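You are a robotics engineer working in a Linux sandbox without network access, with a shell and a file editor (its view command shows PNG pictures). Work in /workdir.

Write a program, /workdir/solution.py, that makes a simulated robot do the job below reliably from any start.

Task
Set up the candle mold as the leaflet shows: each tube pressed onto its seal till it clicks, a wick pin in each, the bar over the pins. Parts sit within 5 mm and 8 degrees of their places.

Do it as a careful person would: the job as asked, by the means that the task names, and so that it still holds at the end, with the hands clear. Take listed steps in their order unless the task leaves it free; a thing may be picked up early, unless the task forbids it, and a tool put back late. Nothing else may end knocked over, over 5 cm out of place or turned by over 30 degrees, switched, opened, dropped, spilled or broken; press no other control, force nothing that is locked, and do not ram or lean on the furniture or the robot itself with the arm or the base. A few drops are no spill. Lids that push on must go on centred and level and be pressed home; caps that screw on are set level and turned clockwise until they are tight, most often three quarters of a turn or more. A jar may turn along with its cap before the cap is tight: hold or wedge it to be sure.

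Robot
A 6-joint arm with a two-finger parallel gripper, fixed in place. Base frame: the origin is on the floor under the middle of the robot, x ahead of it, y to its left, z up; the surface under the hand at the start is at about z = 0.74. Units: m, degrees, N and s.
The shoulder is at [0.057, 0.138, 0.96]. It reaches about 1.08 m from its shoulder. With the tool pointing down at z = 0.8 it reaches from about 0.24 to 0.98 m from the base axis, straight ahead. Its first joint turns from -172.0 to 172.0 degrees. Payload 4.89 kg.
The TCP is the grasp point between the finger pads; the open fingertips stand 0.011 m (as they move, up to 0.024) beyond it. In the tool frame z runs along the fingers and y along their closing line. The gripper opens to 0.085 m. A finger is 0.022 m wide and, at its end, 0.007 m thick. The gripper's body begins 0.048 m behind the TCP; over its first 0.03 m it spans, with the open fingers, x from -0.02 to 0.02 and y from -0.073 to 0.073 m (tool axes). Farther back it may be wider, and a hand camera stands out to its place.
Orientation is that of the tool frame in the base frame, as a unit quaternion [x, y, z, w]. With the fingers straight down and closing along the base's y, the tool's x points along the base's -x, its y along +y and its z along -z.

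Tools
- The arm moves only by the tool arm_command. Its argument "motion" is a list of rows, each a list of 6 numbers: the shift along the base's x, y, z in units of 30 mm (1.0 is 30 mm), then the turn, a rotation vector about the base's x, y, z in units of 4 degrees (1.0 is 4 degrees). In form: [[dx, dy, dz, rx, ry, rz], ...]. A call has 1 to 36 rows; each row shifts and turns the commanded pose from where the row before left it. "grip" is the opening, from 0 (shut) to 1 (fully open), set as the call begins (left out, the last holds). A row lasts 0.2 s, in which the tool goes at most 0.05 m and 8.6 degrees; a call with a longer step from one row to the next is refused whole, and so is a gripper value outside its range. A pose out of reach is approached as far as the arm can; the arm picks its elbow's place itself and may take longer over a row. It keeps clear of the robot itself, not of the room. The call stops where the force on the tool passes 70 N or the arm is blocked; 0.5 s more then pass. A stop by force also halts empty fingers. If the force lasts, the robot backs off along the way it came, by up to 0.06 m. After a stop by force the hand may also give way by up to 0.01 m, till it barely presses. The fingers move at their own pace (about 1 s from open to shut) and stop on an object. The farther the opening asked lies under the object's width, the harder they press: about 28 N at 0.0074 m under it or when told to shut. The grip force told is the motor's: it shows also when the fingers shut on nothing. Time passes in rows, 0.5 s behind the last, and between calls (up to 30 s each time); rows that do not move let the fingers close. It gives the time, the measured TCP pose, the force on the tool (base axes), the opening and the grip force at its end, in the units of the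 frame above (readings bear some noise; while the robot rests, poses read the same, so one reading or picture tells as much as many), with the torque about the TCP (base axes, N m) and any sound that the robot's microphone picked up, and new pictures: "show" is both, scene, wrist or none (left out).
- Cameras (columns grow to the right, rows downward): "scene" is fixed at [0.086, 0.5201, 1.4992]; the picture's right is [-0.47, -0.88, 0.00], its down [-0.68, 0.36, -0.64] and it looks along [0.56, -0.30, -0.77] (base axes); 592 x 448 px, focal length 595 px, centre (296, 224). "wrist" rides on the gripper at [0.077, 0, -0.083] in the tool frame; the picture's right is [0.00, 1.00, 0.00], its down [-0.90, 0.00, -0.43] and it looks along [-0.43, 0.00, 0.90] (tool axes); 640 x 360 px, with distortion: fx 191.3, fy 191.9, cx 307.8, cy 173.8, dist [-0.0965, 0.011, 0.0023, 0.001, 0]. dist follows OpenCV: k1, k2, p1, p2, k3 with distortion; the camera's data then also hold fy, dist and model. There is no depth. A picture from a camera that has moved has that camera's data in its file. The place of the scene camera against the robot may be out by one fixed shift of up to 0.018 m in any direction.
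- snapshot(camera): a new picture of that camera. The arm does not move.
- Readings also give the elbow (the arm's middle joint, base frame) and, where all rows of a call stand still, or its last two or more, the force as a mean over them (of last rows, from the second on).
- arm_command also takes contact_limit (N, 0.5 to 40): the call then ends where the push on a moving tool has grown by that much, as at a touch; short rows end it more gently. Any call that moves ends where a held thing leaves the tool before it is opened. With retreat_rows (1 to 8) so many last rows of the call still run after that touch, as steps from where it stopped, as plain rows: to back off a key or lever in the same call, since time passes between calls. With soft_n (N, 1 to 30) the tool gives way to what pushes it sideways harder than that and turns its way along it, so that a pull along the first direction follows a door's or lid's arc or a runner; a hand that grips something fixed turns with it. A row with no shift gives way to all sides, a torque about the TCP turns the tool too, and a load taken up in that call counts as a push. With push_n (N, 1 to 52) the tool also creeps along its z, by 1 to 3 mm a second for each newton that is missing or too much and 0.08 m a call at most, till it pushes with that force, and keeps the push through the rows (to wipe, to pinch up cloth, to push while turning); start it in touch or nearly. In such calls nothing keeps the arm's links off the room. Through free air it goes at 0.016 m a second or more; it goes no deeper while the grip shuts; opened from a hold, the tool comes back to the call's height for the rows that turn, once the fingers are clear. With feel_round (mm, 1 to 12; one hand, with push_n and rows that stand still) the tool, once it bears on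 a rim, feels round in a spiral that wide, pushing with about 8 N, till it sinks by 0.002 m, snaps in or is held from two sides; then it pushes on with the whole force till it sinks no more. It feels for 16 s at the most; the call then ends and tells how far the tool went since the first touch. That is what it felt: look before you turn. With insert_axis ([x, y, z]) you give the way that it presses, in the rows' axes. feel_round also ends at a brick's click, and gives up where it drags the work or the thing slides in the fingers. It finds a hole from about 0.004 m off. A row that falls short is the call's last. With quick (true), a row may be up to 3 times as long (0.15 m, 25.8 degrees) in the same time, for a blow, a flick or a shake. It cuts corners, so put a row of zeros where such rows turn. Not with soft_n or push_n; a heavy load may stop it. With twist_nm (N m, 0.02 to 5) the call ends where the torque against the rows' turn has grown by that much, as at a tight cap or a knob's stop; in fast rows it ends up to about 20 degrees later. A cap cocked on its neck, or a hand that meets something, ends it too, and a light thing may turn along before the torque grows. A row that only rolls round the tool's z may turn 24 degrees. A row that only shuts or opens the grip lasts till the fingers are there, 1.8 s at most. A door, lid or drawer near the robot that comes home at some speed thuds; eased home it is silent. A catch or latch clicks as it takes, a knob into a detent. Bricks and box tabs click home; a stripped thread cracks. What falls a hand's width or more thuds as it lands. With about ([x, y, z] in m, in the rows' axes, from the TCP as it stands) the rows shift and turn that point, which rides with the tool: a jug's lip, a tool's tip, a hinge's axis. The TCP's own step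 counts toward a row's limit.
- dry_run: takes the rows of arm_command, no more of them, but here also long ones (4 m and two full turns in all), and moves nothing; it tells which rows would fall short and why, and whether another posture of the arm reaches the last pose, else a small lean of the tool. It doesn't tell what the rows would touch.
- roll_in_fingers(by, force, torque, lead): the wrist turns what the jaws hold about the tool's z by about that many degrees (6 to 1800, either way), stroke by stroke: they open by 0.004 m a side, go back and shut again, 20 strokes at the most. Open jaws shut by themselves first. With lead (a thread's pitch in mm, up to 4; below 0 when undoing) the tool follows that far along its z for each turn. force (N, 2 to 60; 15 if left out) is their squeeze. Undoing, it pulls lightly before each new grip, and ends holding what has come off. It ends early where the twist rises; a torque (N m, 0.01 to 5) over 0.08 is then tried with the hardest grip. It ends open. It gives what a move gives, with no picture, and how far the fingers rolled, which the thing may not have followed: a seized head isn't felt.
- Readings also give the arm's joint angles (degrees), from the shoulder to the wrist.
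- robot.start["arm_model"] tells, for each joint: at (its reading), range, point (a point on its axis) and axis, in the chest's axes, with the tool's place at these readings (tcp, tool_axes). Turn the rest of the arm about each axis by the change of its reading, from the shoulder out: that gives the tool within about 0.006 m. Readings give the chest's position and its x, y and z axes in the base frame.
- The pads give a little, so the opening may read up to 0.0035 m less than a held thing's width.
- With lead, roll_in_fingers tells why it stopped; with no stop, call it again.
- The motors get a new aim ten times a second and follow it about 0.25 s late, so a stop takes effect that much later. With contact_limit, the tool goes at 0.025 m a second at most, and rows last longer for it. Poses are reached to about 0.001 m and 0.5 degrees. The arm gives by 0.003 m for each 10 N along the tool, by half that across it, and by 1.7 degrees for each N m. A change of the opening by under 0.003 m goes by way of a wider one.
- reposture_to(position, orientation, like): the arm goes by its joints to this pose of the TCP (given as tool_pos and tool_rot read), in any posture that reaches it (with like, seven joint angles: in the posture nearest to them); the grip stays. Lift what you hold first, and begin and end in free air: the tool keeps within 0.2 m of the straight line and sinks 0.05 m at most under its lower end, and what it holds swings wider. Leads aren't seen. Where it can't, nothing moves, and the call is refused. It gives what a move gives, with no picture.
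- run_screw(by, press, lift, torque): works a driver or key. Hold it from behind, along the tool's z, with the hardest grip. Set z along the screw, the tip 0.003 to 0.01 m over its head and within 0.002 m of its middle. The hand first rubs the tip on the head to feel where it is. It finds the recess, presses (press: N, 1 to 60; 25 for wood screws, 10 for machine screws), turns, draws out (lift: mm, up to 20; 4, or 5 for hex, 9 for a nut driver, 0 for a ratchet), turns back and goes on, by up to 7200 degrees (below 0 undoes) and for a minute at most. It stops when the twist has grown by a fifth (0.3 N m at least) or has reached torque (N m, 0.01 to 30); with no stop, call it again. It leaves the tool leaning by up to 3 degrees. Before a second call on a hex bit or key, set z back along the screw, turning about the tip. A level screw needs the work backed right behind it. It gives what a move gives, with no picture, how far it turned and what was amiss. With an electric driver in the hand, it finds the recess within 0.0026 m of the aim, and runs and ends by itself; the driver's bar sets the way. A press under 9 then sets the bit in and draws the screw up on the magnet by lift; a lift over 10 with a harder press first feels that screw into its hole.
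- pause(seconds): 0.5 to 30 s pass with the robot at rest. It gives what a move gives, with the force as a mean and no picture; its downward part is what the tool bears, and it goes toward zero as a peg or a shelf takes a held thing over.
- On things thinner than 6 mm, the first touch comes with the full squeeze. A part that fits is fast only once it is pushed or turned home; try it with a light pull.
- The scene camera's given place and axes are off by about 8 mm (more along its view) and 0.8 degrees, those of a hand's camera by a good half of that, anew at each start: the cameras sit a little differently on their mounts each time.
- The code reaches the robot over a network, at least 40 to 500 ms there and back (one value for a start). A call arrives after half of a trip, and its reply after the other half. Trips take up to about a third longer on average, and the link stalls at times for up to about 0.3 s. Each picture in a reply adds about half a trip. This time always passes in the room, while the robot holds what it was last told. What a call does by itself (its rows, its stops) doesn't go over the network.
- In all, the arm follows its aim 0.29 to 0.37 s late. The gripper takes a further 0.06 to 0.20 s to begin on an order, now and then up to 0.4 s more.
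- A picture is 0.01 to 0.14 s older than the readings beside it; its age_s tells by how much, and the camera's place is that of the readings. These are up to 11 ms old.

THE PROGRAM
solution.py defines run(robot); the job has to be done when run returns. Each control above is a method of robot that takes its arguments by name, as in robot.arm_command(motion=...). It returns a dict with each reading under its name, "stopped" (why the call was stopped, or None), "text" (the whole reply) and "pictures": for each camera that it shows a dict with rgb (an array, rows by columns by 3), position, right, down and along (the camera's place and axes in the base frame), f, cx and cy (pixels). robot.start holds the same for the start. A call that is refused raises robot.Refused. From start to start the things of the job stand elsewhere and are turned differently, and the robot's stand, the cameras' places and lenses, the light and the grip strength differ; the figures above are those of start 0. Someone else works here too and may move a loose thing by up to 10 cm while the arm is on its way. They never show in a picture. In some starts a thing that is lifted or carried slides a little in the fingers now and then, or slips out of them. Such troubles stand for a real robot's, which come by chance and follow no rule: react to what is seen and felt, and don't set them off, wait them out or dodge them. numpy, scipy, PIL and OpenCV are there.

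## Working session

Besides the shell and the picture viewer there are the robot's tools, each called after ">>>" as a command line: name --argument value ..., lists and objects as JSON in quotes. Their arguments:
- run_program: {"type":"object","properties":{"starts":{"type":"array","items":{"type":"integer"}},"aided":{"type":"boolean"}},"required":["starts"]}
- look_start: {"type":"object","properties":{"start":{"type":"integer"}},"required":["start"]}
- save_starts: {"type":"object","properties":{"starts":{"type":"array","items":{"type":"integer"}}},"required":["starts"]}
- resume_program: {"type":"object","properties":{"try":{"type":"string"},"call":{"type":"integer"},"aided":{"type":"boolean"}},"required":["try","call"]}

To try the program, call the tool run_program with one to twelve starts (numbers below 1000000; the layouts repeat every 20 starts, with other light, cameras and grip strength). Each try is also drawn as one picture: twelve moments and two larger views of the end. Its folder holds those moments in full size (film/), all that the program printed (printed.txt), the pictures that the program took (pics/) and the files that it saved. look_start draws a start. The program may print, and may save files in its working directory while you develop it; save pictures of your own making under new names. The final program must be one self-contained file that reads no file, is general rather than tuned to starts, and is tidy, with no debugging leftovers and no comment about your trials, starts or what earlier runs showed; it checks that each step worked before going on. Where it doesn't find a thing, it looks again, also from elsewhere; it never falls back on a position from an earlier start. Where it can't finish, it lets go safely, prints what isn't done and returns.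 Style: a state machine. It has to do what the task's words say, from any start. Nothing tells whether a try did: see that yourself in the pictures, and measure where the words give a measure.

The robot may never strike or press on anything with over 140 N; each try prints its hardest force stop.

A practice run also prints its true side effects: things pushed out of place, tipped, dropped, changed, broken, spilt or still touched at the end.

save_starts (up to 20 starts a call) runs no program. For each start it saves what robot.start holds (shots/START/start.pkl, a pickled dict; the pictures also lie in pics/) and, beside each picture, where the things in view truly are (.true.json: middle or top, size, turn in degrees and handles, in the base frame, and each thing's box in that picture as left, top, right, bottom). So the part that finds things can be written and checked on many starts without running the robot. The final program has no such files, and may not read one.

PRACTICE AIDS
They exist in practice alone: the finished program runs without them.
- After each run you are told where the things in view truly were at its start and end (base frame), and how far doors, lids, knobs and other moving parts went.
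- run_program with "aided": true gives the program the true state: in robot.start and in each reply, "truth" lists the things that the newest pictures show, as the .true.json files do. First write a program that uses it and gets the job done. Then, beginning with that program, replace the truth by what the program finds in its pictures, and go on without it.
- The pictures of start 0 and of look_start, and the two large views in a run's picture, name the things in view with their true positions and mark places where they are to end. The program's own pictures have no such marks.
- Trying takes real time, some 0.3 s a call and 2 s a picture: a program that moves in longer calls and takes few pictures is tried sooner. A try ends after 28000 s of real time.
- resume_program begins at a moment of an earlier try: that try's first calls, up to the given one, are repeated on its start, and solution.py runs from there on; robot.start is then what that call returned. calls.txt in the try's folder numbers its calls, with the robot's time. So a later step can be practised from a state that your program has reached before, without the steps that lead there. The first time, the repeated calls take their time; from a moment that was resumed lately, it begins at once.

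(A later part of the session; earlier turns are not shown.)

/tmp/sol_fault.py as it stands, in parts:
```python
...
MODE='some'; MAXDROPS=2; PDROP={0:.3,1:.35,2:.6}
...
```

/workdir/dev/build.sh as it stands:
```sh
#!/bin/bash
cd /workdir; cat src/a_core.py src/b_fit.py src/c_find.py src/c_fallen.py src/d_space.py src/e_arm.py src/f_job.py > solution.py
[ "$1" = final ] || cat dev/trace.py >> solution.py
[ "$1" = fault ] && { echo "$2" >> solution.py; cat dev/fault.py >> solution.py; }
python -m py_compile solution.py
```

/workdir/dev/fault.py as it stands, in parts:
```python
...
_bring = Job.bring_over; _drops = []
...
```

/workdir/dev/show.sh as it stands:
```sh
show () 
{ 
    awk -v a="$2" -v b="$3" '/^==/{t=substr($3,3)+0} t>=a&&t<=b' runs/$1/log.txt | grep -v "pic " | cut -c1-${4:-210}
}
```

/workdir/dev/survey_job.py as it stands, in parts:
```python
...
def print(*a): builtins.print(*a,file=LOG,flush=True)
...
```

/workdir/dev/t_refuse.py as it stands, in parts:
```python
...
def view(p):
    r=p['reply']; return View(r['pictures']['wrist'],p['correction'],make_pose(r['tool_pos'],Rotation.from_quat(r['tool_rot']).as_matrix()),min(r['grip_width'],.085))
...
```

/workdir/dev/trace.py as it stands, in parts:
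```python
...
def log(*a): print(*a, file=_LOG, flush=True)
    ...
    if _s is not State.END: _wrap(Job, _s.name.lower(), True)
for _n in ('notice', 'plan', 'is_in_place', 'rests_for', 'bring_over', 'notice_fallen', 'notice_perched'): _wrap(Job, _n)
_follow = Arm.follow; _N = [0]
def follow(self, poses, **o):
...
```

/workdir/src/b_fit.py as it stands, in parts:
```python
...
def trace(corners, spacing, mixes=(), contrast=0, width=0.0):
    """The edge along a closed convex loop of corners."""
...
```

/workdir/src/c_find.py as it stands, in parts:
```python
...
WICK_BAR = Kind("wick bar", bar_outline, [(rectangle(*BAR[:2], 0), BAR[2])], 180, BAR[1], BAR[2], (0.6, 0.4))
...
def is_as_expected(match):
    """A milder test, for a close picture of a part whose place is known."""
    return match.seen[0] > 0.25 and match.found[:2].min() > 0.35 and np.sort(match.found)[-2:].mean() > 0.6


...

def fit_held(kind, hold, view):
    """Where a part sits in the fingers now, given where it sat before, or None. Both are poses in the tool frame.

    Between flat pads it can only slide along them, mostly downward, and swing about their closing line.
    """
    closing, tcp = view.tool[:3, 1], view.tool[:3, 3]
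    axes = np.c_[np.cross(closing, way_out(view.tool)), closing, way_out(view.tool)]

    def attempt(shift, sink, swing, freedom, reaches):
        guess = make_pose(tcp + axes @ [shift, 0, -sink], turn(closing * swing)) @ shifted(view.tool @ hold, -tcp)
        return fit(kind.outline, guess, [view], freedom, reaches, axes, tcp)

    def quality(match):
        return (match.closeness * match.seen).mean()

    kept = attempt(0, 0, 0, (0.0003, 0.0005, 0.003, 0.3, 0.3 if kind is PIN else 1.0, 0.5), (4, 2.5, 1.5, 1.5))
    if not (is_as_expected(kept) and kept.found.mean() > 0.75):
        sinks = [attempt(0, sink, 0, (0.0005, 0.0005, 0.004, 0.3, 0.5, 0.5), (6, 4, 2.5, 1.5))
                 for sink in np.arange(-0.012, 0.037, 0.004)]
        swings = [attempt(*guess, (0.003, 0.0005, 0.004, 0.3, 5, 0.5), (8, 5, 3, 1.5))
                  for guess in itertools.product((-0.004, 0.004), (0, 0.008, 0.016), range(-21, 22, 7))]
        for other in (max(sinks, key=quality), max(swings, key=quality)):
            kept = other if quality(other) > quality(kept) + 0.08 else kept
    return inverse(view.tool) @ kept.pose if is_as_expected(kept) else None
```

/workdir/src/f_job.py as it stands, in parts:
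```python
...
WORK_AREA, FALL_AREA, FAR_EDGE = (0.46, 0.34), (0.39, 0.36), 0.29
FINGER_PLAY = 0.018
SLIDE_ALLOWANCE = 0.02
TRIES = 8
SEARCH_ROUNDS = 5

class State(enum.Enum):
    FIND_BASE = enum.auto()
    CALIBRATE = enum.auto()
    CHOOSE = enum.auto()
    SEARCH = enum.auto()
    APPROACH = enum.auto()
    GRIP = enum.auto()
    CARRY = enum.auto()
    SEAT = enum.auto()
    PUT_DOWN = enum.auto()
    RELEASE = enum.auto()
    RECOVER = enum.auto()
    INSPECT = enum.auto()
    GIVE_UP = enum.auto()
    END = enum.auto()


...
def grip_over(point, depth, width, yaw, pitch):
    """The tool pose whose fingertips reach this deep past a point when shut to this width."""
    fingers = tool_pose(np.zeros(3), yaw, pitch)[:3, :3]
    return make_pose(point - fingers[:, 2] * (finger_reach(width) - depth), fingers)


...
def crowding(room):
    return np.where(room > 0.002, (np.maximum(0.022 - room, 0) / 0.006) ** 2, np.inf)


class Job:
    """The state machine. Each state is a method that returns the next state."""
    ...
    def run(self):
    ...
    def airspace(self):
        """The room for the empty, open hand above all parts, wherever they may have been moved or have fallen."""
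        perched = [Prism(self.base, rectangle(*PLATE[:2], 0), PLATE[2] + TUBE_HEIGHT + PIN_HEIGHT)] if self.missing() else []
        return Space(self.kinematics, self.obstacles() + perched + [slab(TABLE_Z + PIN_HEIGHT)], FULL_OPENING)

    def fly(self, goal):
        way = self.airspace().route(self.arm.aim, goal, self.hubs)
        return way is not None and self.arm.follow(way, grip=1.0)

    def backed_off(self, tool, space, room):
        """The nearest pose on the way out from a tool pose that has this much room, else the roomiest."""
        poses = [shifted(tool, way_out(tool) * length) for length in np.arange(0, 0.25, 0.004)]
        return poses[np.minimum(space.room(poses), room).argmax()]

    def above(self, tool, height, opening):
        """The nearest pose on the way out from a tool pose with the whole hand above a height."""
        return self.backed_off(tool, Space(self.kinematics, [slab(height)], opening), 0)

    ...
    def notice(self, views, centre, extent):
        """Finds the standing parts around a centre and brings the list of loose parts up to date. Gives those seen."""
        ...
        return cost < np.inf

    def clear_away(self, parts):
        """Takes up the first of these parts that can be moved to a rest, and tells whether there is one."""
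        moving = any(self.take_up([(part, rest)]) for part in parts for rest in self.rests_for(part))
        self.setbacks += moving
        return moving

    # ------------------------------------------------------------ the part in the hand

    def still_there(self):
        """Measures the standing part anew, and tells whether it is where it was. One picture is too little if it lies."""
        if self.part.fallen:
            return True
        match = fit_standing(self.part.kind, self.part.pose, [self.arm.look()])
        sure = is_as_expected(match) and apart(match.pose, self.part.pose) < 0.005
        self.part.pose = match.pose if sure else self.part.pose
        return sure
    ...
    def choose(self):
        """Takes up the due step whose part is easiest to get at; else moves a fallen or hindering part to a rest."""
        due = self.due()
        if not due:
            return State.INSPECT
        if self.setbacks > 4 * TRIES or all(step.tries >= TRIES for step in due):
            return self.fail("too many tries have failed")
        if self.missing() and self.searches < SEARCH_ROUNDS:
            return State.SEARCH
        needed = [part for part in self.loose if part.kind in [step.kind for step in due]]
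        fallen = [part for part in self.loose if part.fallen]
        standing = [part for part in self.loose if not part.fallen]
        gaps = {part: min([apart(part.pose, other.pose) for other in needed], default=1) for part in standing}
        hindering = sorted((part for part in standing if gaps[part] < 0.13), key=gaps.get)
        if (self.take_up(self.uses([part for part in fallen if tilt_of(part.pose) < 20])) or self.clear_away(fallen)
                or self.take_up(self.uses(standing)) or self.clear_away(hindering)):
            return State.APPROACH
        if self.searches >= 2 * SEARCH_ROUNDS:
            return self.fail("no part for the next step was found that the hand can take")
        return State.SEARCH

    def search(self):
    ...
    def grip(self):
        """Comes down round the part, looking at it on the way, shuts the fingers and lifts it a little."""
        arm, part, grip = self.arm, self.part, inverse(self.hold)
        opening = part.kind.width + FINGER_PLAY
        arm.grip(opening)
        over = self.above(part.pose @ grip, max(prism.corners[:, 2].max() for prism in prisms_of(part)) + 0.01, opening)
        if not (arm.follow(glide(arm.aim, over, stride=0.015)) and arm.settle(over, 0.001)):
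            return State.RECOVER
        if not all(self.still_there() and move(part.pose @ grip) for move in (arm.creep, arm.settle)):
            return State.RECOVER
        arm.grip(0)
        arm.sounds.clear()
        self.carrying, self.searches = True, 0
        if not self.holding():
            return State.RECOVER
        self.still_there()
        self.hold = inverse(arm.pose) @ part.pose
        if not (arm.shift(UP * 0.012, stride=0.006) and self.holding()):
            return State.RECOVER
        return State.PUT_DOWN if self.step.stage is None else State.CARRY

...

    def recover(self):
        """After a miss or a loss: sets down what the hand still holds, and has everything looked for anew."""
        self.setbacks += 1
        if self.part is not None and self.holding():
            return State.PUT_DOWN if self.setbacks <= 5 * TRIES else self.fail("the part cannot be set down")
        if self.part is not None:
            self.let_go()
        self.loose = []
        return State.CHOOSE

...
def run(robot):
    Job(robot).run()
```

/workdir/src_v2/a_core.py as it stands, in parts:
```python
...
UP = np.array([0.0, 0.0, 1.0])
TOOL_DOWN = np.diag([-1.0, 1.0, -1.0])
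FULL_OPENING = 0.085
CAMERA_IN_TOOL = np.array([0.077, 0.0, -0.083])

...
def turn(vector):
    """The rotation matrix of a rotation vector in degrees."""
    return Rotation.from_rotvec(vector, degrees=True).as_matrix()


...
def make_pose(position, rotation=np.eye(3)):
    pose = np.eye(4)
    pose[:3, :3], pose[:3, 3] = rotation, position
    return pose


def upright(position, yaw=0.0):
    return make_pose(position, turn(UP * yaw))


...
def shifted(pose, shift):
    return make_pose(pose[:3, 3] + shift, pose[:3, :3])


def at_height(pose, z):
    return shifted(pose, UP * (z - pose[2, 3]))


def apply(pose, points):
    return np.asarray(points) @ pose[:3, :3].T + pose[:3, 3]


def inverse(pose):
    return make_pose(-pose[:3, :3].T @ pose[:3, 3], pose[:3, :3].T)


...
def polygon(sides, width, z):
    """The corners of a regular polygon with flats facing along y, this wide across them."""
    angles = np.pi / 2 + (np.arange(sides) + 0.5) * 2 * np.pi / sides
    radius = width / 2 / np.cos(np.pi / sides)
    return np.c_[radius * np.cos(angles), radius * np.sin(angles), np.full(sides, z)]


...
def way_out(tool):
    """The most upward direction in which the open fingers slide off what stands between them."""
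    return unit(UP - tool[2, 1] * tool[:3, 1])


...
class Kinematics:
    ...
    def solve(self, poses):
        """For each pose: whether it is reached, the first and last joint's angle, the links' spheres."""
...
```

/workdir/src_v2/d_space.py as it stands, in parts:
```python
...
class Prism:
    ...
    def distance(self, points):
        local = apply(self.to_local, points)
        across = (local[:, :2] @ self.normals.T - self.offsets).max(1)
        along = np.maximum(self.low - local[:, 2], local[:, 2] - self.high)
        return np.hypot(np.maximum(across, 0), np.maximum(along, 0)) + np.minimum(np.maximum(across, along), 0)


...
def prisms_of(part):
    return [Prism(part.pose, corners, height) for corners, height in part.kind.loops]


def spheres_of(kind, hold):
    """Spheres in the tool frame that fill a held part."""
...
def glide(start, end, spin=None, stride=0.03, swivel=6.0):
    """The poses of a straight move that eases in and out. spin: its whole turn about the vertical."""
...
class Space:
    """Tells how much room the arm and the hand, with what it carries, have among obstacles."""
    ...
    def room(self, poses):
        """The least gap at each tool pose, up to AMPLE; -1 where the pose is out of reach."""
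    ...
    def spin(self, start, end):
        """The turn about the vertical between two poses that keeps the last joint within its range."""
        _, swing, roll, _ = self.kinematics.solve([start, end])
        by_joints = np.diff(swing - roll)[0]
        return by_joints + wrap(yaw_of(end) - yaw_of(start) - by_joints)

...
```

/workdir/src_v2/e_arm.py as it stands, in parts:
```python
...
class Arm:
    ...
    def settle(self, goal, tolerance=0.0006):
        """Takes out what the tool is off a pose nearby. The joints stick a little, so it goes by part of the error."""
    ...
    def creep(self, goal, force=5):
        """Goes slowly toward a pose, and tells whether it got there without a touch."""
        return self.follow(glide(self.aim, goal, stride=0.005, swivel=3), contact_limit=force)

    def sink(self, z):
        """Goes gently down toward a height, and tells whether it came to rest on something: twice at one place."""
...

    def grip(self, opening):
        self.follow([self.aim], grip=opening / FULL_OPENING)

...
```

```bash
cd /workdir; python - <<'E'
import re
p='src/c_find.py'; s=open(p).read()
s=s.replace('''def fit_held(kind, hold, view):''','''def between_pads(kind, hold):
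    """A part's pose in the tool frame, moved onto the plane midway between the pads."""
    return shifted(hold, apply(hold, UP * kind.height / 2) * [0, -1, 0])


def fit_held(kind, hold, view):''')
s=s.replace("    return inverse(view.tool) @ kept.pose if is_as_expected(kept) else None","    return between_pads(kind, inverse(view.tool) @ kept.pose) if is_as_expected(kept) else None")
open(p,'w').write(s)
p='src/f_job.py'; s=open(p).read()
s=s.replace("        self.hold = inverse(arm.pose) @ part.pose\n","        self.hold = between_pads(part.kind, inverse(arm.pose) @ part.pose)\n")
open(p,'w').write(s)
E
dev/build.sh; awk 'length>120{print FILENAME": "FNR": "length}' src/*.py; cat dev/flow.py; cat dev/sum.sh
```

```text
src/c_fallen.py: 39: 123
src/c_fallen.py: 106: 121
src/d_space.py: 31: 126
src/d_space.py: 45: 124
src/e_arm.py: 48: 125
src/f_job.py: 61: 121
src/f_job.py: 103: 125
src/f_job.py: 140: 121
src/f_job.py: 301: 122
src/f_job.py: 454: 122
import re,glob,sys
# one line of states per try
for pat in sys.argv[1:]:
  for f in sorted(glob.glob(f'/workdir/runs/{pat}*/log.txt')):
    out=[]; tries=0
    for l in open(f):
        m=re.match(r'== (\w+) t=([\d.]+) cpu=\d+ (.*)',l)
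        if m:
            s,t,w=m.groups()
            if s=='grip': out.append(' | %d %s'%(float(t),('pin>' if 'pin in' in w else '')+(w.split()[-2] if 'pin in' in w else w.split()[1] if 'table' not in w else 'REST '+w.split()[1])[:9])); tries=0
            elif s in('recover','give_up'): out.append(' '+s.upper()[:3])
            elif s=='search': out.append(' s')
            elif s=='put_down' and 'table' not in w: out.append(' PUT')
        elif 'DROP' in l: out.append(' DROP')
        elif 'left the tool' in l: out.append(' SLIP')
        elif 'blocked' in l: out.append(' BLOCKED')
        elif 'notice_fallen -> True' in l: out.append(' F')
        elif 'notice_perched -> True' in l: out.append(' P')
        elif 'is_in_place -> False' in l and s in('release','inspect'): out.append(' notin')
        elif l.startswith('   held') and s=='seat':
            tries+=1
            if tries%2 and tries>1: out.append(' again')
            if '-> None' in l: out.append(' nohold')
        elif 'stopped in row' in l and s in('grip','approach','carry','search','calibrate','release'): out.append(' touch:'+s)
        if l.startswith('   held') and '-> (' in l:
            a=re.findall(r'-?\d+\.\d*',l); d=float(a[5])-float(a[2])
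            if abs(d)>3: out.append(' slid%.0f'%d)
    print(f.split('/')[3].replace('start',''),''.join(out))
#!/bin/bash
for f in /workdir/runs/$1*/log.txt; do echo "### $f $(grep -c '== ' $f) states"; grep -E "== (recover|search|give_up)|stopped|thud|is_in_place -> False|None" $f | grep -v "changed by as much" | cut -c1-260 | head -${2:-8}; done
```

>>> run_program --starts '[40,41,42,43,44,45,46,47,48,49,50,53]' --aided false

```text
start 40: the program ran to its end; ended at 755 s after 307 calls; force stops 0; side effects: none; picture: runs/020_start40/film.png
truly, at the start (base frame, m): wick pin middle [0.684, 0.401, 0.792], turned -78.0 degrees; wick pin middle [0.802, 0.098, 0.792], turned 58.0 degrees; wick pin middle [0.641, 0.45, 0.792], turned -137.0 degrees; wick bar middle [0.559, 0.265, 0.747], turned -44.0 degrees; round mold tube middle [0.45, 0.465, 0.777], turned -126.0 degrees; square mold tube middle [0.601, 0.114, 0.777], turned 68.0 degrees; six-sided mold tube middle [0.412, 0.346, 0.777], turned -121.0 degrees
truly, at the end (base frame, m): wick pin middle [0.574, 0.389, 0.812], turned -70.0 degrees; wick pin middle [0.627, 0.336, 0.812], turned 72.0 degrees; wick pin middle [0.679, 0.283, 0.812], turned -152.0 degrees; wick bar middle [0.59, 0.296, 0.752], turned -45.0 degrees; round mold tube middle [0.573, 0.389, 0.79], turned -142.0 degrees; square mold tube middle [0.626, 0.336, 0.79], turned 45.0 degrees; six-sided mold tube middle [0.679, 0.283, 0.79], turned -166.0 degrees; candle mold leaflet middle [0.747, 0.543, 0.873], turned -44.0 degrees
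Stopped: no part for the next step was found that the hand can take.
Not done: the bar over the pins

start 41: the program ran to its end; ended at 429 s after 256 calls; force stops 0; side effects: none; picture: runs/020_start41/film.png
truly, at the start (base frame, m): wick pin middle [0.73, 0.095, 0.792], turned 59.0 degrees; wick pin middle [0.562, 0.175, 0.792], turned 159.0 degrees; wick pin middle [0.676, 0.184, 0.792], turned -119.0 degrees; wick bar middle [0.49, 0.238, 0.747], turned -140.0 degrees; round mold tube middle [0.52, 0.57, 0.777], turned 60.0 degrees; square mold tube middle [0.662, 0.436, 0.777], turned -110.0 degrees; six-sided mold tube middle [0.425, 0.298, 0.777], turned -166.0 degrees
truly, at the end (base frame, m): wick pin middle [0.537, 0.424, 0.812], turned 80.0 degrees; wick pin middle [0.644, 0.318, 0.812], turned -174.0 degrees; wick pin middle [0.591, 0.373, 0.812], turned -104.0 degrees; wick bar middle [0.592, 0.372, 0.834], turned -45.0 degrees; round mold tube middle [0.537, 0.424, 0.79], turned 45.0 degrees; square mold tube middle [0.59, 0.371, 0.79], turned -135.0 degrees; six-sided mold tube middle [0.643, 0.318, 0.79], turned -166.0 degrees; candle mold leaflet middle [0.748, 0.557, 0.873], turned -46.0 degrees

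start 42: the program ran to its end; ended at 399 s after 232 calls; force stops 0; side effects: none; picture: runs/020_start42/film.png
truly, at the start (base frame, m): wick pin middle [0.581, 0.586, 0.792], turned 169.0 degrees; wick pin middle [0.765, 0.389, 0.792], turned -22.0 degrees; wick pin middle [0.73, 0.436, 0.792], turned -33.0 degrees; wick bar middle [0.725, 0.227, 0.747], turned 162.0 degrees; round mold tube middle [0.475, 0.275, 0.777], turned 157.0 degrees; square mold tube middle [0.555, 0.193, 0.777], turned -137.0 degrees; six-sided mold tube middle [0.371, 0.489, 0.777], turned 32.0 degrees
truly, at the end (base frame, m): wick pin middle [0.572, 0.459, 0.812], turned 154.0 degrees; wick pin middle [0.625, 0.405, 0.812], turned -24.0 degrees; wick pin middle [0.678, 0.354, 0.812], turned -34.0 degrees; wick bar middle [0.625, 0.406, 0.834], turned 135.0 degrees; round mold tube middle [0.573, 0.46, 0.79], turned 172.0 degrees; square mold tube middle [0.626, 0.407, 0.79], turned -136.0 degrees; six-sided mold tube middle [0.679, 0.354, 0.79], turned 15.0 degrees; candle mold leaflet middle [0.812, 0.589, 0.873], turned -43.0 degrees

start 43: the program ran to its end; ended at 605 s after 301 calls; force stops 0; side effects: none; picture: runs/020_start43/film.png
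truly, at the start (base frame, m): wick pin middle [0.52, 0.731, 0.792], turned 59.0 degrees; wick pin middle [0.392, 0.56, 0.792], turned 104.0 degrees; wick pin middle [0.454, 0.652, 0.792], turned -158.0 degrees; wick bar middle [0.322, 0.46, 0.747], turned -88.0 degrees; round mold tube middle [0.033, 0.741, 0.777], turned -16.0 degrees; square mold tube middle [0.295, 0.779, 0.777], turned -4.0 degrees; six-sided mold tube middle [0.064, 0.644, 0.777], turned -172.0 degrees
truly, at the end (base frame, m): wick pin middle [0.255, 0.68, 0.812], turned 72.0 degrees; wick pin middle [0.33, 0.68, 0.812], turned 116.0 degrees; wick pin middle [0.181, 0.68, 0.812], turned -144.0 degrees; wick bar middle [0.255, 0.68, 0.834], turned 0.0 degrees; round mold tube middle [0.18, 0.68, 0.79], turned -31.0 degrees; square mold tube middle [0.255, 0.68, 0.79], turned 0.0 degrees; six-sided mold tube middle [0.33, 0.68, 0.79], turned 180.0 degrees; candle mold leaflet middle [0.288, 0.933, 0.873], turned 5.0 degrees

start 44: the program ran to its end; ended at 429 s after 215 calls; force stops 0; side effects: none; picture: runs/020_start44/film.png
truly, at the start (base frame, m): wick pin middle [0.57, 0.219, 0.792], turned -171.0 degrees; wick pin middle [0.958, 0.107, 0.792], turned 3.0 degrees; wick pin middle [0.953, 0.235, 0.792], turned 117.0 degrees; wick bar middle [0.811, 0.443, 0.747], turned -30.0 degrees; round mold tube middle [0.603, 0.598, 0.777], turned -52.0 degrees; square mold tube middle [0.691, 0.579, 0.777], turned -128.0 degrees; six-sided mold tube middle [0.599, 0.351, 0.777], turned -91.0 degrees
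truly, at the end (base frame, m): wick pin middle [0.714, 0.389, 0.812], turned -144.0 degrees; wick pin middle [0.767, 0.337, 0.812], turned 19.0 degrees; wick pin middle [0.82, 0.282, 0.812], turned 121.0 degrees; wick bar middle [0.767, 0.336, 0.834], turned -45.0 degrees; round mold tube middle [0.714, 0.389, 0.79], turned -67.0 degrees; square mold tube middle [0.767, 0.336, 0.79], turned -135.0 degrees; six-sided mold tube middle [0.82, 0.283, 0.79], turned -105.0 degrees; candle mold leaflet middle [0.954, 0.523, 0.873], turned -45.0 degrees

start 45: the program ran to its end; ended at 450 s after 233 calls; force stops 0; side effects: none; picture: runs/020_start45/film.png
truly, at the start (base frame, m): wick pin middle [0.513, 0.151, 0.792], turned 90.0 degrees; wick pin middle [0.631, 0.049, 0.792], turned -134.0 degrees; wick pin middle [0.77, 0.341, 0.792], turned 172.0 degrees; wick bar middle [0.438, 0.281, 0.747], turned 106.0 degrees; round mold tube middle [0.326, 0.458, 0.777], turned 142.0 degrees; square mold tube middle [0.585, 0.207, 0.777], turned -131.0 degrees; six-sided mold tube middle [0.584, 0.5, 0.777], turned -5.0 degrees; corrugated card middle [0.22, 0.614, 0.756], turned -45.0 degrees; daisy blotter middle [0.284, 0.677, 0.755], turned -45.0 degrees; sheet rest middle [0.284, 0.677, 0.747], turned -45.0 degrees; corrugated card middle [0.348, 0.741, 0.756], turned -45.0 degrees; wing nut middle [0.078, 0.735, 0.749], turned -25.0 degrees
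truly, at the end (base frame, m): wick pin middle [0.678, 0.283, 0.812], turned 105.0 degrees; wick pin middle [0.625, 0.336, 0.812], turned -101.0 degrees; wick pin middle [0.572, 0.388, 0.812], turned -176.0 degrees; wick bar middle [0.625, 0.335, 0.834], turned 135.0 degrees; round mold tube middle [0.573, 0.389, 0.79], turned 127.0 degrees; square mold tube middle [0.626, 0.336, 0.79], turned -135.0 degrees; six-sided mold tube middle [0.679, 0.283, 0.79], turned -45.0 degrees; candle mold leaflet middle [0.811, 0.536, 0.873], turned -45.0 degrees

start 46: the program ran to its end; ended at 501 s after 255 calls; force stops 0; side effects: none; picture: runs/020_start46/film.png
truly, at the start (base frame, m): wick pin middle [0.84, 0.125, 0.792], turned -114.0 degrees; wick pin middle [0.79, 0.297, 0.792], turned 13.0 degrees; wick pin middle [0.635, 0.478, 0.792], turned -71.0 degrees; wick bar middle [0.512, 0.186, 0.747], turned 153.0 degrees; round mold tube middle [0.404, 0.305, 0.777], turned 100.0 degrees; square mold tube middle [0.73, 0.386, 0.777], turned 67.0 degrees; six-sided mold tube middle [0.476, 0.486, 0.777], turned 168.0 degrees
truly, at the end (base frame, m): wick pin middle [0.678, 0.282, 0.812], turned -109.0 degrees; wick pin middle [0.625, 0.337, 0.812], turned 19.0 degrees; wick pin middle [0.572, 0.389, 0.812], turned -69.0 degrees; wick bar middle [0.625, 0.335, 0.834], turned 135.0 degrees; round mold tube middle [0.573, 0.389, 0.79], turned 100.0 degrees; square mold tube middle [0.626, 0.336, 0.79], turned 45.0 degrees; six-sided mold tube middle [0.679, 0.283, 0.79], turned 134.0 degrees; candle mold leaflet middle [0.855, 0.476, 0.873], turned -47.0 degrees

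start 47: the program ran to its end; ended at 405 s after 220 calls; force stops 0; side effects: none; picture: runs/020_start47/film.png
truly, at the start (base frame, m): wick pin middle [0.662, 0.191, 0.792], turned 49.0 degrees; wick pin middle [0.837, 0.087, 0.792], turned -146.0 degrees; wick pin middle [0.652, 0.111, 0.792], turned 32.0 degrees; wick bar middle [0.735, 0.352, 0.747], turned -36.0 degrees; round mold tube middle [0.569, 0.199, 0.777], turned -40.0 degrees; square mold tube middle [0.596, 0.547, 0.777], turned -27.0 degrees; six-sided mold tube middle [0.496, 0.477, 0.777], turned -160.0 degrees; corrugated card middle [0.327, 0.508, 0.756], turned -45.0 degrees; wing nut middle [0.184, 0.629, 0.749], turned -25.0 degrees; daisy blotter middle [0.39, 0.571, 0.755], turned -45.0 degrees; sheet rest middle [0.39, 0.571, 0.747], turned -45.0 degrees; press bottom board middle [0.226, 0.735, 0.772], turned -45.0 degrees; corrugated card middle [0.454, 0.635, 0.756], turned -45.0 degrees
truly, at the end (base frame, m): wick pin middle [0.679, 0.282, 0.812], turned 66.0 degrees; wick pin middle [0.785, 0.176, 0.812], turned -153.0 degrees; wick pin middle [0.732, 0.23, 0.812], turned 41.0 degrees; wick bar middle [0.731, 0.23, 0.834], turned -45.0 degrees; round mold tube middle [0.679, 0.283, 0.79], turned -40.0 degrees; square mold tube middle [0.732, 0.23, 0.79], turned -45.0 degrees; six-sided mold tube middle [0.785, 0.177, 0.79], turned -165.0 degrees; candle mold leaflet middle [0.866, 0.446, 0.873], turned -42.0 degrees

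start 48: the program ran to its end; ended at 393 s after 226 calls; force stops 0; side effects: none; picture: runs/020_start48/film.png
truly, at the start (base frame, m): wick pin middle [0.912, 0.234, 0.792], turned -47.0 degrees; wick pin middle [0.804, 0.021, 0.792], turned 126.0 degrees; wick pin middle [0.735, 0.195, 0.792], turned -76.0 degrees; wick bar middle [0.58, 0.273, 0.747], turned 145.0 degrees; round mold tube middle [0.549, 0.497, 0.777], turned 158.0 degrees; square mold tube middle [0.637, 0.455, 0.777], turned -148.0 degrees; six-sided mold tube middle [0.792, 0.357, 0.777], turned -96.0 degrees; corrugated card middle [0.327, 0.578, 0.756], turned -45.0 degrees; daisy blotter middle [0.39, 0.642, 0.755], turned -45.0 degrees; sheet rest middle [0.39, 0.642, 0.747], turned -45.0 degrees; wing nut middle [0.184, 0.7, 0.749], turned -25.0 degrees; corrugated card middle [0.454, 0.706, 0.756], turned -45.0 degrees; press bottom board middle [0.226, 0.806, 0.772], turned -45.0 degrees
truly, at the end (base frame, m): wick pin middle [0.784, 0.247, 0.812], turned -41.0 degrees; wick pin middle [0.731, 0.301, 0.812], turned 142.0 degrees; wick pin middle [0.679, 0.353, 0.812], turned -63.0 degrees; wick bar middle [0.732, 0.3, 0.834], turned 135.0 degrees; round mold tube middle [0.679, 0.354, 0.79], turned 143.0 degrees; square mold tube middle [0.732, 0.301, 0.79], turned -135.0 degrees; six-sided mold tube middle [0.785, 0.247, 0.79], turned -165.0 degrees; candle mold leaflet middle [0.892, 0.505, 0.873], turned -48.0 degrees

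start 49: the program ran to its end; ended at 520 s after 221 calls; force stops 0; side effects: none; picture: runs/020_start49/film.png
truly, at the start (base frame, m): wick pin middle [0.996, 0.186, 0.792], turned 137.0 degrees; wick pin middle [0.858, 0.097, 0.792], turned -63.0 degrees; wick pin middle [0.759, 0.311, 0.792], turned 65.0 degrees; wick bar middle [0.592, 0.216, 0.747], turned -44.0 degrees; round mold tube middle [0.522, 0.154, 0.777], turned -142.0 degrees; square mold tube middle [0.684, 0.018, 0.777], turned 136.0 degrees; six-sided mold tube middle [0.671, 0.421, 0.777], turned -132.0 degrees
truly, at the end (base frame, m): wick pin middle [0.749, 0.211, 0.812], turned 138.0 degrees; wick pin middle [0.696, 0.265, 0.812], turned -50.0 degrees; wick pin middle [0.644, 0.319, 0.812], turned 65.0 degrees; wick bar middle [0.696, 0.265, 0.834], turned -45.0 degrees; round mold tube middle [0.643, 0.318, 0.79], turned -127.0 degrees; square mold tube middle [0.696, 0.265, 0.79], turned 135.0 degrees; six-sided mold tube middle [0.749, 0.212, 0.79], turned -166.0 degrees; candle mold leaflet middle [0.881, 0.456, 0.873], turned -46.0 degrees

start 50: the program ran to its end; ended at 409 s after 226 calls; force stops 0; side effects: none; picture: runs/020_start50/film.png
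truly, at the start (base frame, m): wick pin middle [0.553, 0.25, 0.792], turned 2.0 degrees; wick pin middle [0.554, 0.158, 0.792], turned 110.0 degrees; wick pin middle [0.839, -0.033, 0.792], turned -121.0 degrees; wick bar middle [0.743, 0.207, 0.747], turned -1.0 degrees; round mold tube middle [0.713, 0.002, 0.777], turned -117.0 degrees; square mold tube middle [0.653, -0.132, 0.777], turned -18.0 degrees; six-sided mold tube middle [0.557, -0.215, 0.777], turned -24.0 degrees; candle mold leaflet middle [0.378, 0.036, 0.873], turned 89.0 degrees; corrugated card middle [0.53, -0.428, 0.756], turned 90.0 degrees; daisy blotter middle [0.62, -0.428, 0.755], turned 90.0 degrees; sheet rest middle [0.62, -0.428, 0.747], turned 90.0 degrees
truly, at the end (base frame, m): wick pin middle [0.621, 0.054, 0.812], turned -11.0 degrees; wick pin middle [0.62, -0.021, 0.812], turned 101.0 degrees; wick pin middle [0.62, 0.129, 0.812], turned -106.0 degrees; wick bar middle [0.619, 0.055, 0.834], turned -90.0 degrees; round mold tube middle [0.62, -0.02, 0.79], turned -118.0 degrees; square mold tube middle [0.62, 0.055, 0.79], turned 0.0 degrees; six-sided mold tube middle [0.62, 0.13, 0.79], turned 29.0 degrees; candle mold leaflet middle [0.378, 0.036, 0.873], turned 89.0 degrees

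start 53: the program ran to its end; ended at 615 s after 276 calls; force stops 0; side effects: none; picture: runs/020_start53/film.png
truly, at the start (base frame, m): wick pin middle [0.504, -0.316, 0.792], turned 162.0 degrees; wick pin middle [0.553, -0.771, 0.792], turned -126.0 degrees; wick pin middle [0.499, -0.609, 0.792], turned 25.0 degrees; wick bar middle [0.68, -0.559, 0.747], turned -123.0 degrees; round mold tube middle [0.803, -0.261, 0.777], turned -123.0 degrees; square mold tube middle [0.888, -0.276, 0.777], turned -51.0 degrees; six-sided mold tube middle [0.737, -0.216, 0.777], turned 10.0 degrees
truly, at the end (base frame, m): wick pin middle [0.653, -0.449, 0.812], turned 162.0 degrees; wick pin middle [0.601, -0.502, 0.812], turned -104.0 degrees; wick pin middle [0.706, -0.397, 0.812], turned 54.0 degrees; wick bar middle [0.654, -0.448, 0.834], turned -135.0 degrees; round mold tube middle [0.707, -0.396, 0.79], turned -139.0 degrees; square mold tube middle [0.654, -0.449, 0.79], turned 45.0 degrees; six-sided mold tube middle [0.601, -0.502, 0.79], turned -16.0 degrees; candle mold leaflet middle [0.863, -0.6, 0.873], turned -133.0 degrees
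```

```bash
cd /workdir; python dev/flow.py 020 | cut -c1-400; source dev/show.sh; T=$(grep "== grip.*bar" runs/020_start40/log.txt | head -1 | sed 's/.*t=\([0-9]*\).*/\1/'); show 020_start40 $T 2000 200 | grep -v "{'grip': 1.0}" | head -70
```

```text
020_40  | 69 round | 121 six-sided | 166 square | 219 pin>round | 278 pin>square | 329 pin>six-sided | 380 bar SLIP REC s s s s s s s s s s GIV
020_41  | 66 round | 106 six-sided slid8 | 160 square | 201 pin>round | 263 pin>square | 307 pin>six-sided slid8 | 357 bar
020_42  | 63 round | 104 six-sided | 149 square | 190 pin>round | 236 pin>square | 293 pin>six-sided | 341 bar
020_43  | 66 round | 108 six-sided slid12 SLIP REC s s P | 217 six-sided | 248 square | 294 pin>round | 343 pin>square | 393 pin>six-sided | 443 bar SLIP REC s | 495 bar SLIP REC s | 541 bar
020_44  | 75 six-sided | 120 round | 166 square | 212 pin>round | 268 pin>square | 323 pin>six-sided | 370 bar
020_45  | 69 round | 116 square | 165 six-sided | 215 pin>round | 275 pin>square | 325 pin>six-sided | 383 bar
020_46  | 71 round | 124 six-sided | 177 square | 225 pin>round | 288 pin>square | 362 pin>six-sided | 423 bar
020_47  | 67 round | 109 six-sided | 157 square | 199 pin>round | 244 pin>square | 294 pin>six-sided | 346 bar notin
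020_48  | 66 round | 116 six-sided | 155 square | 197 pin>round | 243 pin>square | 289 pin>six-sided | 334 bar
020_49  | 74 round | 124 six-sided | 178 square | 227 pin>round | 287 pin>square s | 378 pin>six-sided | 452 bar
020_50  | 64 round | 112 six-sided slid4 | 155 square | 200 pin>round | 252 pin>square | 298 pin>six-sided | 353 bar
020_53  | 63 round | 105 six-sided | 149 square SLIP REC s s F | 322 REST squa SLIP REC s | 377 square | 419 pin>round | 465 pin>square | 511 pin>six-sided | 560 bar
== grip t=380.7 cpu=32 the bar over the pins
     #193 1 {'grip': 0.49411764705882344} [559.7 265.7 878.8] err [-0.1  0.6  0.9] F [0.1, 0.2, 0.1] g 0.0421  
     #194 9 {} [560.1 264.7 785.1] err [ 0.5 -0.4 -0.8] F [-0.6, 0.3, -1.1] g 0.0421  
   fit [559.7 265.1 738.8] y-43.9 t0.0 seen [100. 100.] found [100. 100.]
     #196 7 {'contact_limit': 5} [560.2 264.8 765.5] err [ 0.5 -0.3 -0.4] F [0.0, 0.8, -0.1] g 0.0421  
   fit [559.7 265.2 738.8] y-43.9 t0.0 seen [100. 100.] found [100. 100.]
     #199 1 {'grip': 0.0} [559.2 265.2 765.3] err [-0.5 -0.  -0.6] F [0.4, 0.3, 0.5] g 0.0239  
   fit [560.2 265.7 738.8] y-44.0 t0.0 seen [ 87. 100.] found [100. 100.]
     #201 5 {} [559.4 265.3 777.6] err [-0.3  0.1 -0.3] F [0.4, 0.5, -0.7] g 0.0239  
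== carry t=398.3 cpu=32 the bar over the pins
   held [ 0.4  0.  19.5] -> (array([ 0.2,  0. , 19.9]), array([0.1, 0.1, 0. ]))  [ 87. 100.] found [100. 100.]
     #203 19 {} [559.7 265.6 906.4] err [-66.8 -70.8 -13.3] F [1.3, 0.1, -1.2] g 0.0  stopped in row 9: the held thing left the tool; the commanded pose is now the measured one
   bring_over -> False
== recover t=402.1 cpu=32 the bar over the pins
     #204 1 {'grip': 0.49411764705882344} [558.9 265.7 906.7] err [-0.8  0.1  0.3] F [0.1, 0.5, 0.3] g 0.0428  
== choose t=405.2 cpu=32 the bar over the pins
== search t=405.2 cpu=32 the bar over the pins
   notice -> [wick bar [588.6 295.3 738.8] y-45.0 t0.0]
== choose t=420.5 cpu=35 the bar over the pins
   plan -> [inf, None]
   rests_for -> [wick bar [499.2 208.9 738.8] y-45.0 t0.0, wick bar [499.2 208.9 738.8] y-45.0 t0.0]
   plan -> [inf, None]
   plan -> [inf, None]
== search t=420.5 cpu=37 the bar over the pins
   notice -> [wick bar [588.7 295.  738.8] y-45.0 t0.0]
== choose t=461.2 cpu=40 the bar over the pins
   plan -> [inf, None]
   rests_for -> [wick bar [499.2 208.9 738.8] y-45.0 t0.0, wick bar [499.2 208.9 738.8] y-45.0 t0.0]
   plan -> [inf, None]
   plan -> [inf, None]
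== search t=461.2 cpu=42 the bar over the pins
   notice -> []
== choose t=503.9 cpu=46 the bar over the pins
   plan -> [inf, None]
   rests_for -> [wick bar [499.2 208.9 738.8] y-45.0 t0.0, wick bar [499.2 208.9 738.8] y-45.0 t0.0]
   plan -> [inf, None]
   plan -> [inf, None]
== search t=503.9 cpu=47 the bar over the pins
   notice -> []
== choose t=532.1 cpu=51 the bar over the pins
   plan -> [inf, None]
   rests_for -> [wick bar [499.2 208.9 738.8] y-45.0 t0.0, wick bar [499.2 208.9 738.8] y-45.0 t0.0]
   plan -> [inf, None]
   plan -> [inf, None]
== search t=532.1 cpu=53 the bar over the pins
   notice -> []
== choose t=577.3 cpu=57 the bar over the pins
   plan -> [inf, None]
   rests_for -> [wick bar [499.2 208.9 738.8] y-45.0 t0.0, wick bar [499.2 208.9 738.8] y-45.0 t0.0]
   plan -> [inf, None]
   plan -> [inf, None]
== search t=577.3 cpu=58 the bar over the pins
   notice -> [wick bar [588.6 295.4 738.8] y-45.0 t0.0]
== choose t=597.3 cpu=62 the bar over the pins
   plan -> [inf, None]
   rests_for -> [wick bar [499.2 208.9 738.8] y-45.0 t0.0, wick bar [499.2 208.9 738.8] y-45.0 t0.0]
   plan -> [inf, None]
   plan -> [inf, None]
== search t=597.3 cpu=63 the bar over the pins
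   notice -> [wick bar [588.6 294.9 738.8] y-45.0 t0.0]
== choose t=638.4 cpu=67 the bar over the pins
   plan -> [inf, None]
   rests_for -> [wick bar [499.2 208.9 738.8] y-45.0 t0.0, wick bar [499.2 208.9 738.8] y-45.0 t0.0]
   plan -> [inf, None]
   plan -> [inf, None]
== search t=638.4 cpu=69 the bar over the pins
   notice -> []
== choose t=681.5 cpu=73 the bar over the pins
   plan -> [inf, None]
   rests_for -> [wick bar [499.2 208.9 738.8] y-45.0 t0.0, wick bar [499.2 208.9 738.8] y-45.0 t0.0]
```

View /workdir/runs/020_start40/film.png

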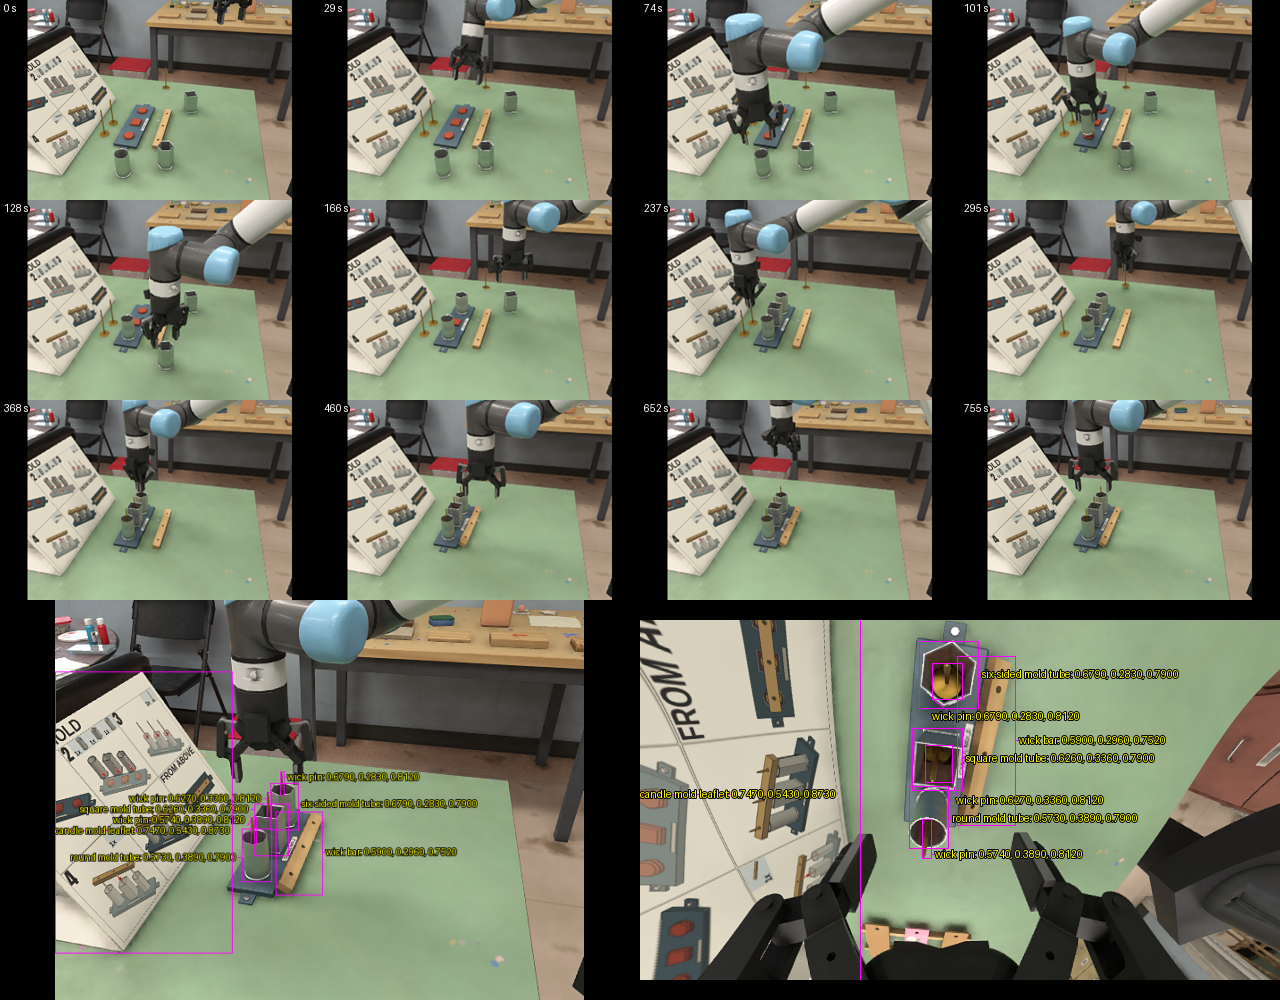

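```bash
cd /workdir; python - <<'E'
p='src/e_arm.py'; s=open(p).read()
s=s.replace('''    def grip(self, opening):''','''    def wipe(self, shift, force):
        """Moves slowly along a surface, bearing on it with this force."""
        self.follow([self.aim] * 4 + glide(self.aim, shifted(self.aim, shift), stride=0.002), push_n=force)
        self.aim = self.pose

    def grip(self, opening):''')
open(p,'w').write(s)
p='src/f_job.py'; s=open(p).read()
s=s.replace("    RECOVER = enum.auto()\n","    DRAG = enum.auto()\n    RECOVER = enum.auto()\n")
s=s.replace('''    # ------------------------------------------------------------ the part in the hand
''','''    def plan_drag(self, part):
        """The tool pose whose shut fingertips bear on a part's middle, or None, and the shift that frees it best."""
        obstacles, body = self.obstacles([part]), spheres_of(part.kind, part.pose)[:, :3]
        shift = max(polygon(24, 2 * DRAG_LENGTH, 0), key=lambda shift: sum(
            min(prism.distance(body + share * shift).min() for prism in obstacles) for share in (0.2, 0.5, 1)))
        top = part.middle + UP * min(part.kind.width, part.kind.height) / 2
        space, offers = Space(self.kinematics, obstacles, 0), []
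        for yaw, pitch in itertools.product(range(0, 360, 15), (0, 15, -15, 30, -30)):
            tool = grip_over(top, 0, 0, yaw, pitch)
            tool = shifted(tool, tool[:3, 0] * FINGER_WIDTH / 2 * np.sign(pitch))
            way = [shifted(tool, way_out(tool) * length) for length in np.arange(0, 0.13, 0.02)] + [shifted(tool, shift)]
            offers.append((crowding(space.room(way).min()) + abs(pitch) / 15, tool))
        cost, tool = min(offers, key=lambda offer: offer[0])
        return tool if cost < np.inf else None, shift

    # ------------------------------------------------------------ the part in the hand
''')
s=s.replace('''            return State.APPROACH
        if self.searches >= 2''','''            return State.APPROACH
        for self.part in needed:
            if (self.part.fallen or self.part.kind is WICK_BAR) and self.plan_drag(self.part)[0] is not None:
                return State.DRAG
        if self.searches >= 2''')
s=s.replace('''    def recover(self):''','''    def drag(self):
        """Draws a lying part that the hand cannot get round into the open, with the shut fingertips on top of it."""
        arm, (tool, shift) = self.arm, self.plan_drag(self.part)
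        self.last_seen = self.part.middle + shift
        if self.fly(self.backed_off(tool, self.airspace(), 0.022)):
            arm.grip(0)
            over = self.above(tool, max(prism.corners[:, 2].max() for prism in prisms_of(self.part)) + 0.015, 0)
            if (arm.follow(glide(arm.aim, over, stride=0.015)) and arm.settle(over, 0.001)
                    and arm.sink(tool[2, 3] - 0.005)):
                arm.wipe(shift, DRAG_FORCE)
        return State.RECOVER

    def recover(self):''')
s=s.replace("SLIDE_ALLOWANCE = 0.02\n","SLIDE_ALLOWANCE = 0.02\nDRAG_LENGTH, DRAG_FORCE = 0.05, 5\n")
open(p,'w').write(s)
p='src/a_core.py'; s=open(p).read()
s=s.replace("FULL_OPENING = 0.085\n","FULL_OPENING, FINGER_WIDTH = 0.085, 0.022\n")
open(p,'w').write(s)
p='dev/trace.py'; s=open(p).read()
s=s.replace("'notice_perched')","'notice_perched', 'plan_drag')")
open(p,'w').write(s)
p='dev/flow.py'; s=open(p).read()
s=s.replace("('recover','give_up')","('recover','give_up','drag')")
open(p,'w').write(s)
E
cat dev/fault.py; sed -n 200,208p runs/020_start40/calls.txt | cut -c1-200; python - <<'E'
import sys; sys.path.insert(0,'/workdir/dev')
import importlib.util
import subprocess; subprocess.run('/workdir/dev/build.sh final',shell=True)
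sys.path.insert(0,'/workdir'); import solution as S
t=S.grip_over([0,0,0],0,0,0,30); print(t.round(3))
E
```

```text
# dev only: drops parts on purpose
import os as _os
_rng = np.random.default_rng(int(_os.getcwd().split('start')[-1]) + 7)
_bring = Job.bring_over; _drops = []
def _drop(self, step, spread):
    f = self.arm.follow
    def follow(way, **o):
        self.arm.follow = f
        a = _rng.uniform(0, 360); off = turn(UP * a) @ [_rng.uniform(*spread), 0, 0] + UP * _rng.uniform(0, .03)
        n = len(way); way = [shifted(p, off * max(0, (i + 1 - n / 2) / (n / 2))) for i, p in enumerate(way)]
        cut = n - int(_rng.integers(1, globals().get('CUT', 5)))
        if not f(way[:cut]): return False
        f(way[cut:], grip=(self.part.kind.width + .012) / FULL_OPENING); f([way[-1]] * 3); self.arm.grip(0)
        log('   DROP', step.words, off * 1000); _drops.append(step)
        return False
    self.arm.follow = follow
    r = _bring(self, step); self.arm.follow = f
    return r
_SPREAD = globals().get('SPREAD', {0: (.012, .05), 1: (.008, .03), 2: (.004, .03)})
if MODE == 'collect':
    _stage = int(_os.getcwd().split('start')[-1]) % 3
    def bring_over(self, step):
        if step.stage is None or step.stage < _stage: return _bring(self, step)
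        _drop(self, step, _SPREAD[step.stage]); self.let_go(); step.done = True
        raise StopIteration
    Job.bring_over = bring_over
    _carry = Job.carry
    def carry(self):
        try: return _carry(self)
        except StopIteration:
            if all(s.done for s in self.steps if s.stage <= _stage + (_stage == 1)):
                self.last_seen = self.base[:3, 3]; self.notice = lambda *a: []; self.is_in_place = lambda *a: False; self.notice_fallen = self.notice_perched = lambda: False
                for _ in range(2): self.search()
                return State.END
            return State.CHOOSE
    Job.carry = carry
else:
    def bring_over(self, step):
        if step.stage is not None and step not in _drops and len(_drops) < MAXDROPS and _rng.random() < PDROP[step.stage]:
            return _drop(self, step, _SPREAD[step.stage])
        return _bring(self, step)
    Job.bring_over = bring_over
200 396.3 s arm_command
201 398.3 s arm_command
202 399.4 s arm_command
203 402.1 s arm_command
204 404.0 s arm_command
205 405.2 s arm_command
206 410.9 s arm_command
207 412.1 s arm_command
208 415.2 s arm_command
[[-0.866  0.    -0.5    0.012]
 [ 0.     1.     0.     0.   ]
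 [ 0.5    0.    -0.866  0.021]
 [ 0.     0.     0.     1.   ]]
```

```bash
cd /workdir; python - <<'E'
p='dev/fault.py'; s=open(p).read()
s=s.replace("else:\n    def bring_over(self, step):\n        if step.stage is not None and step not in _drops","""elif MODE == 'resume':
    _cal = Job.calibrate
    def calibrate(self):
        r = _cal(self)
        for s in self.steps[:DONE]: s.done = True
        self.loose = []; self.notice(self.views, self.base[:3, 3], WORK_AREA)
        return r
    Job.calibrate = calibrate
    def bring_over(self, step):
        if step.stage is None or len(_drops) >= len(PLACES): return _bring(self, step)
        x, y, z, yaw, *roll = PLACES[len(_drops)]; _drops.append(step)
        goal = self.base @ upright([x, y, z], yaw) @ make_pose(np.zeros(3), turn(roll or [0, 0, 0]))
        tool = min((goal @ upright(np.zeros(3), a) @ inverse(self.hold) for a in np.arange(0, 360, self.part.kind.period or 30)),
                   key=lambda t: -Space(self.kinematics, self.obstacles([self.part]), self.part.kind.width + .006).room(t)[0] + abs(self.kinematics.solve(t)[2][0]) * 1e-5)
        a = self.arm; hi = at_height(a.aim, .93); hi2 = at_height(tool, .93); sp = Space(self.kinematics, [], .03)
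        a.follow(glide(a.aim, hi)) and a.follow(glide(hi, hi2, sp.spin(hi, hi2))) and a.creep(tool, 3)
        a.grip(self.part.kind.width + .008); a.follow([a.aim] * 3); a.follow(glide(a.aim, hi2, stride=.01)); a.grip(0); log('   DROP placed')
        return False
    Job.bring_over = bring_over
else:
    def bring_over(self, step):
        if step.stage is not None and step not in _drops""")
open(p,'w').write(s)
E
dev/build.sh fault "MODE='resume'; DONE=6; PLACES=[]"
```

```text
(no output)
```

>>> resume_program --try "020_start40" --call 205 --aided true

```text
start 40: the program crashed; ended at 399 s after 0 calls; force stops 0; side effects: none; picture: runs/021_start40/film.png
truly, at the start (base frame, m): wick pin middle [0.684, 0.401, 0.792], turned -78.0 degrees; wick pin middle [0.802, 0.098, 0.792], turned 58.0 degrees; wick pin middle [0.641, 0.45, 0.792], turned -137.0 degrees; wick bar middle [0.559, 0.265, 0.747], turned -44.0 degrees; round mold tube middle [0.45, 0.465, 0.777], turned -126.0 degrees; square mold tube middle [0.601, 0.114, 0.777], turned 68.0 degrees; six-sided mold tube middle [0.412, 0.346, 0.777], turned -121.0 degrees
truly, at the end (base frame, m): wick pin middle [0.574, 0.39, 0.812], turned -70.0 degrees; wick pin middle [0.626, 0.335, 0.812], turned 72.0 degrees; wick pin middle [0.68, 0.283, 0.812], turned -152.0 degrees; wick bar middle [0.543, 0.246, 0.747], turned -58.0 degrees; round mold tube middle [0.573, 0.389, 0.79], turned -142.0 degrees; square mold tube middle [0.626, 0.336, 0.791], turned 45.0 degrees; six-sided mold tube middle [0.679, 0.283, 0.79], turned -166.0 degrees; candle mold leaflet middle [0.747, 0.543, 0.873], turned -44.0 degrees
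Traceback (most recent call last):
  File "solution.py", line 1645, in run
    try: j.run()
         ~~~~~^^
  File "solution.py", line 1065, in run
    state = getattr(self, state.name.lower())()
  File "solution.py", line 1603, in g
    r = f(self, *a, **k)
  File "solution.py", line 1363, in find_base
    hint = find_base(View(self.robot.start["pictures"]["scene"]))
                          ~~~~~~~~~~~~~~~~~~~~~~~~~~~~^^^^^^^^^
KeyError: 'scene'
```

```bash
cd /workdir; python - <<'E'
p='dev/fault.py'; s=open(p).read()
s=s.replace("    _cal = Job.calibrate\n","""    _fb = Job.find_base
    def _find_base(self):
        self.robot.start['pictures'] = self.robot.snapshot(camera='scene')['pictures']; return _fb(self)
    Job.find_base = _find_base
    _cal = Job.calibrate
""")
open(p,'w').write(s)
E
for s in 42 48 50; do grep -B4 "== approach.*bar" runs/020_start$s/log.txt | grep -E "pic|approach"; done
dev/build.sh fault "MODE='resume'; DONE=6; PLACES=[(0,-.049,.017,0),(0.005,-.054,.017,1),(0,-.043,.02,0)]"
```

```text
== approach t=337.3 cpu=29 the bar over the pins
== approach t=331.0 cpu=30 the bar over the pins
== approach t=346.7 cpu=29 the bar over the pins
```

```bash
cd /workdir; grep " 337.3 " runs/020_start42/calls.txt;  grep " 331.0 " runs/020_start48/calls.txt; grep " 346.7 " runs/020_start50/calls.txt
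```

```text
196 337.3 s arm_command
188 331.0 s arm_command
192 346.7 s arm_command
```

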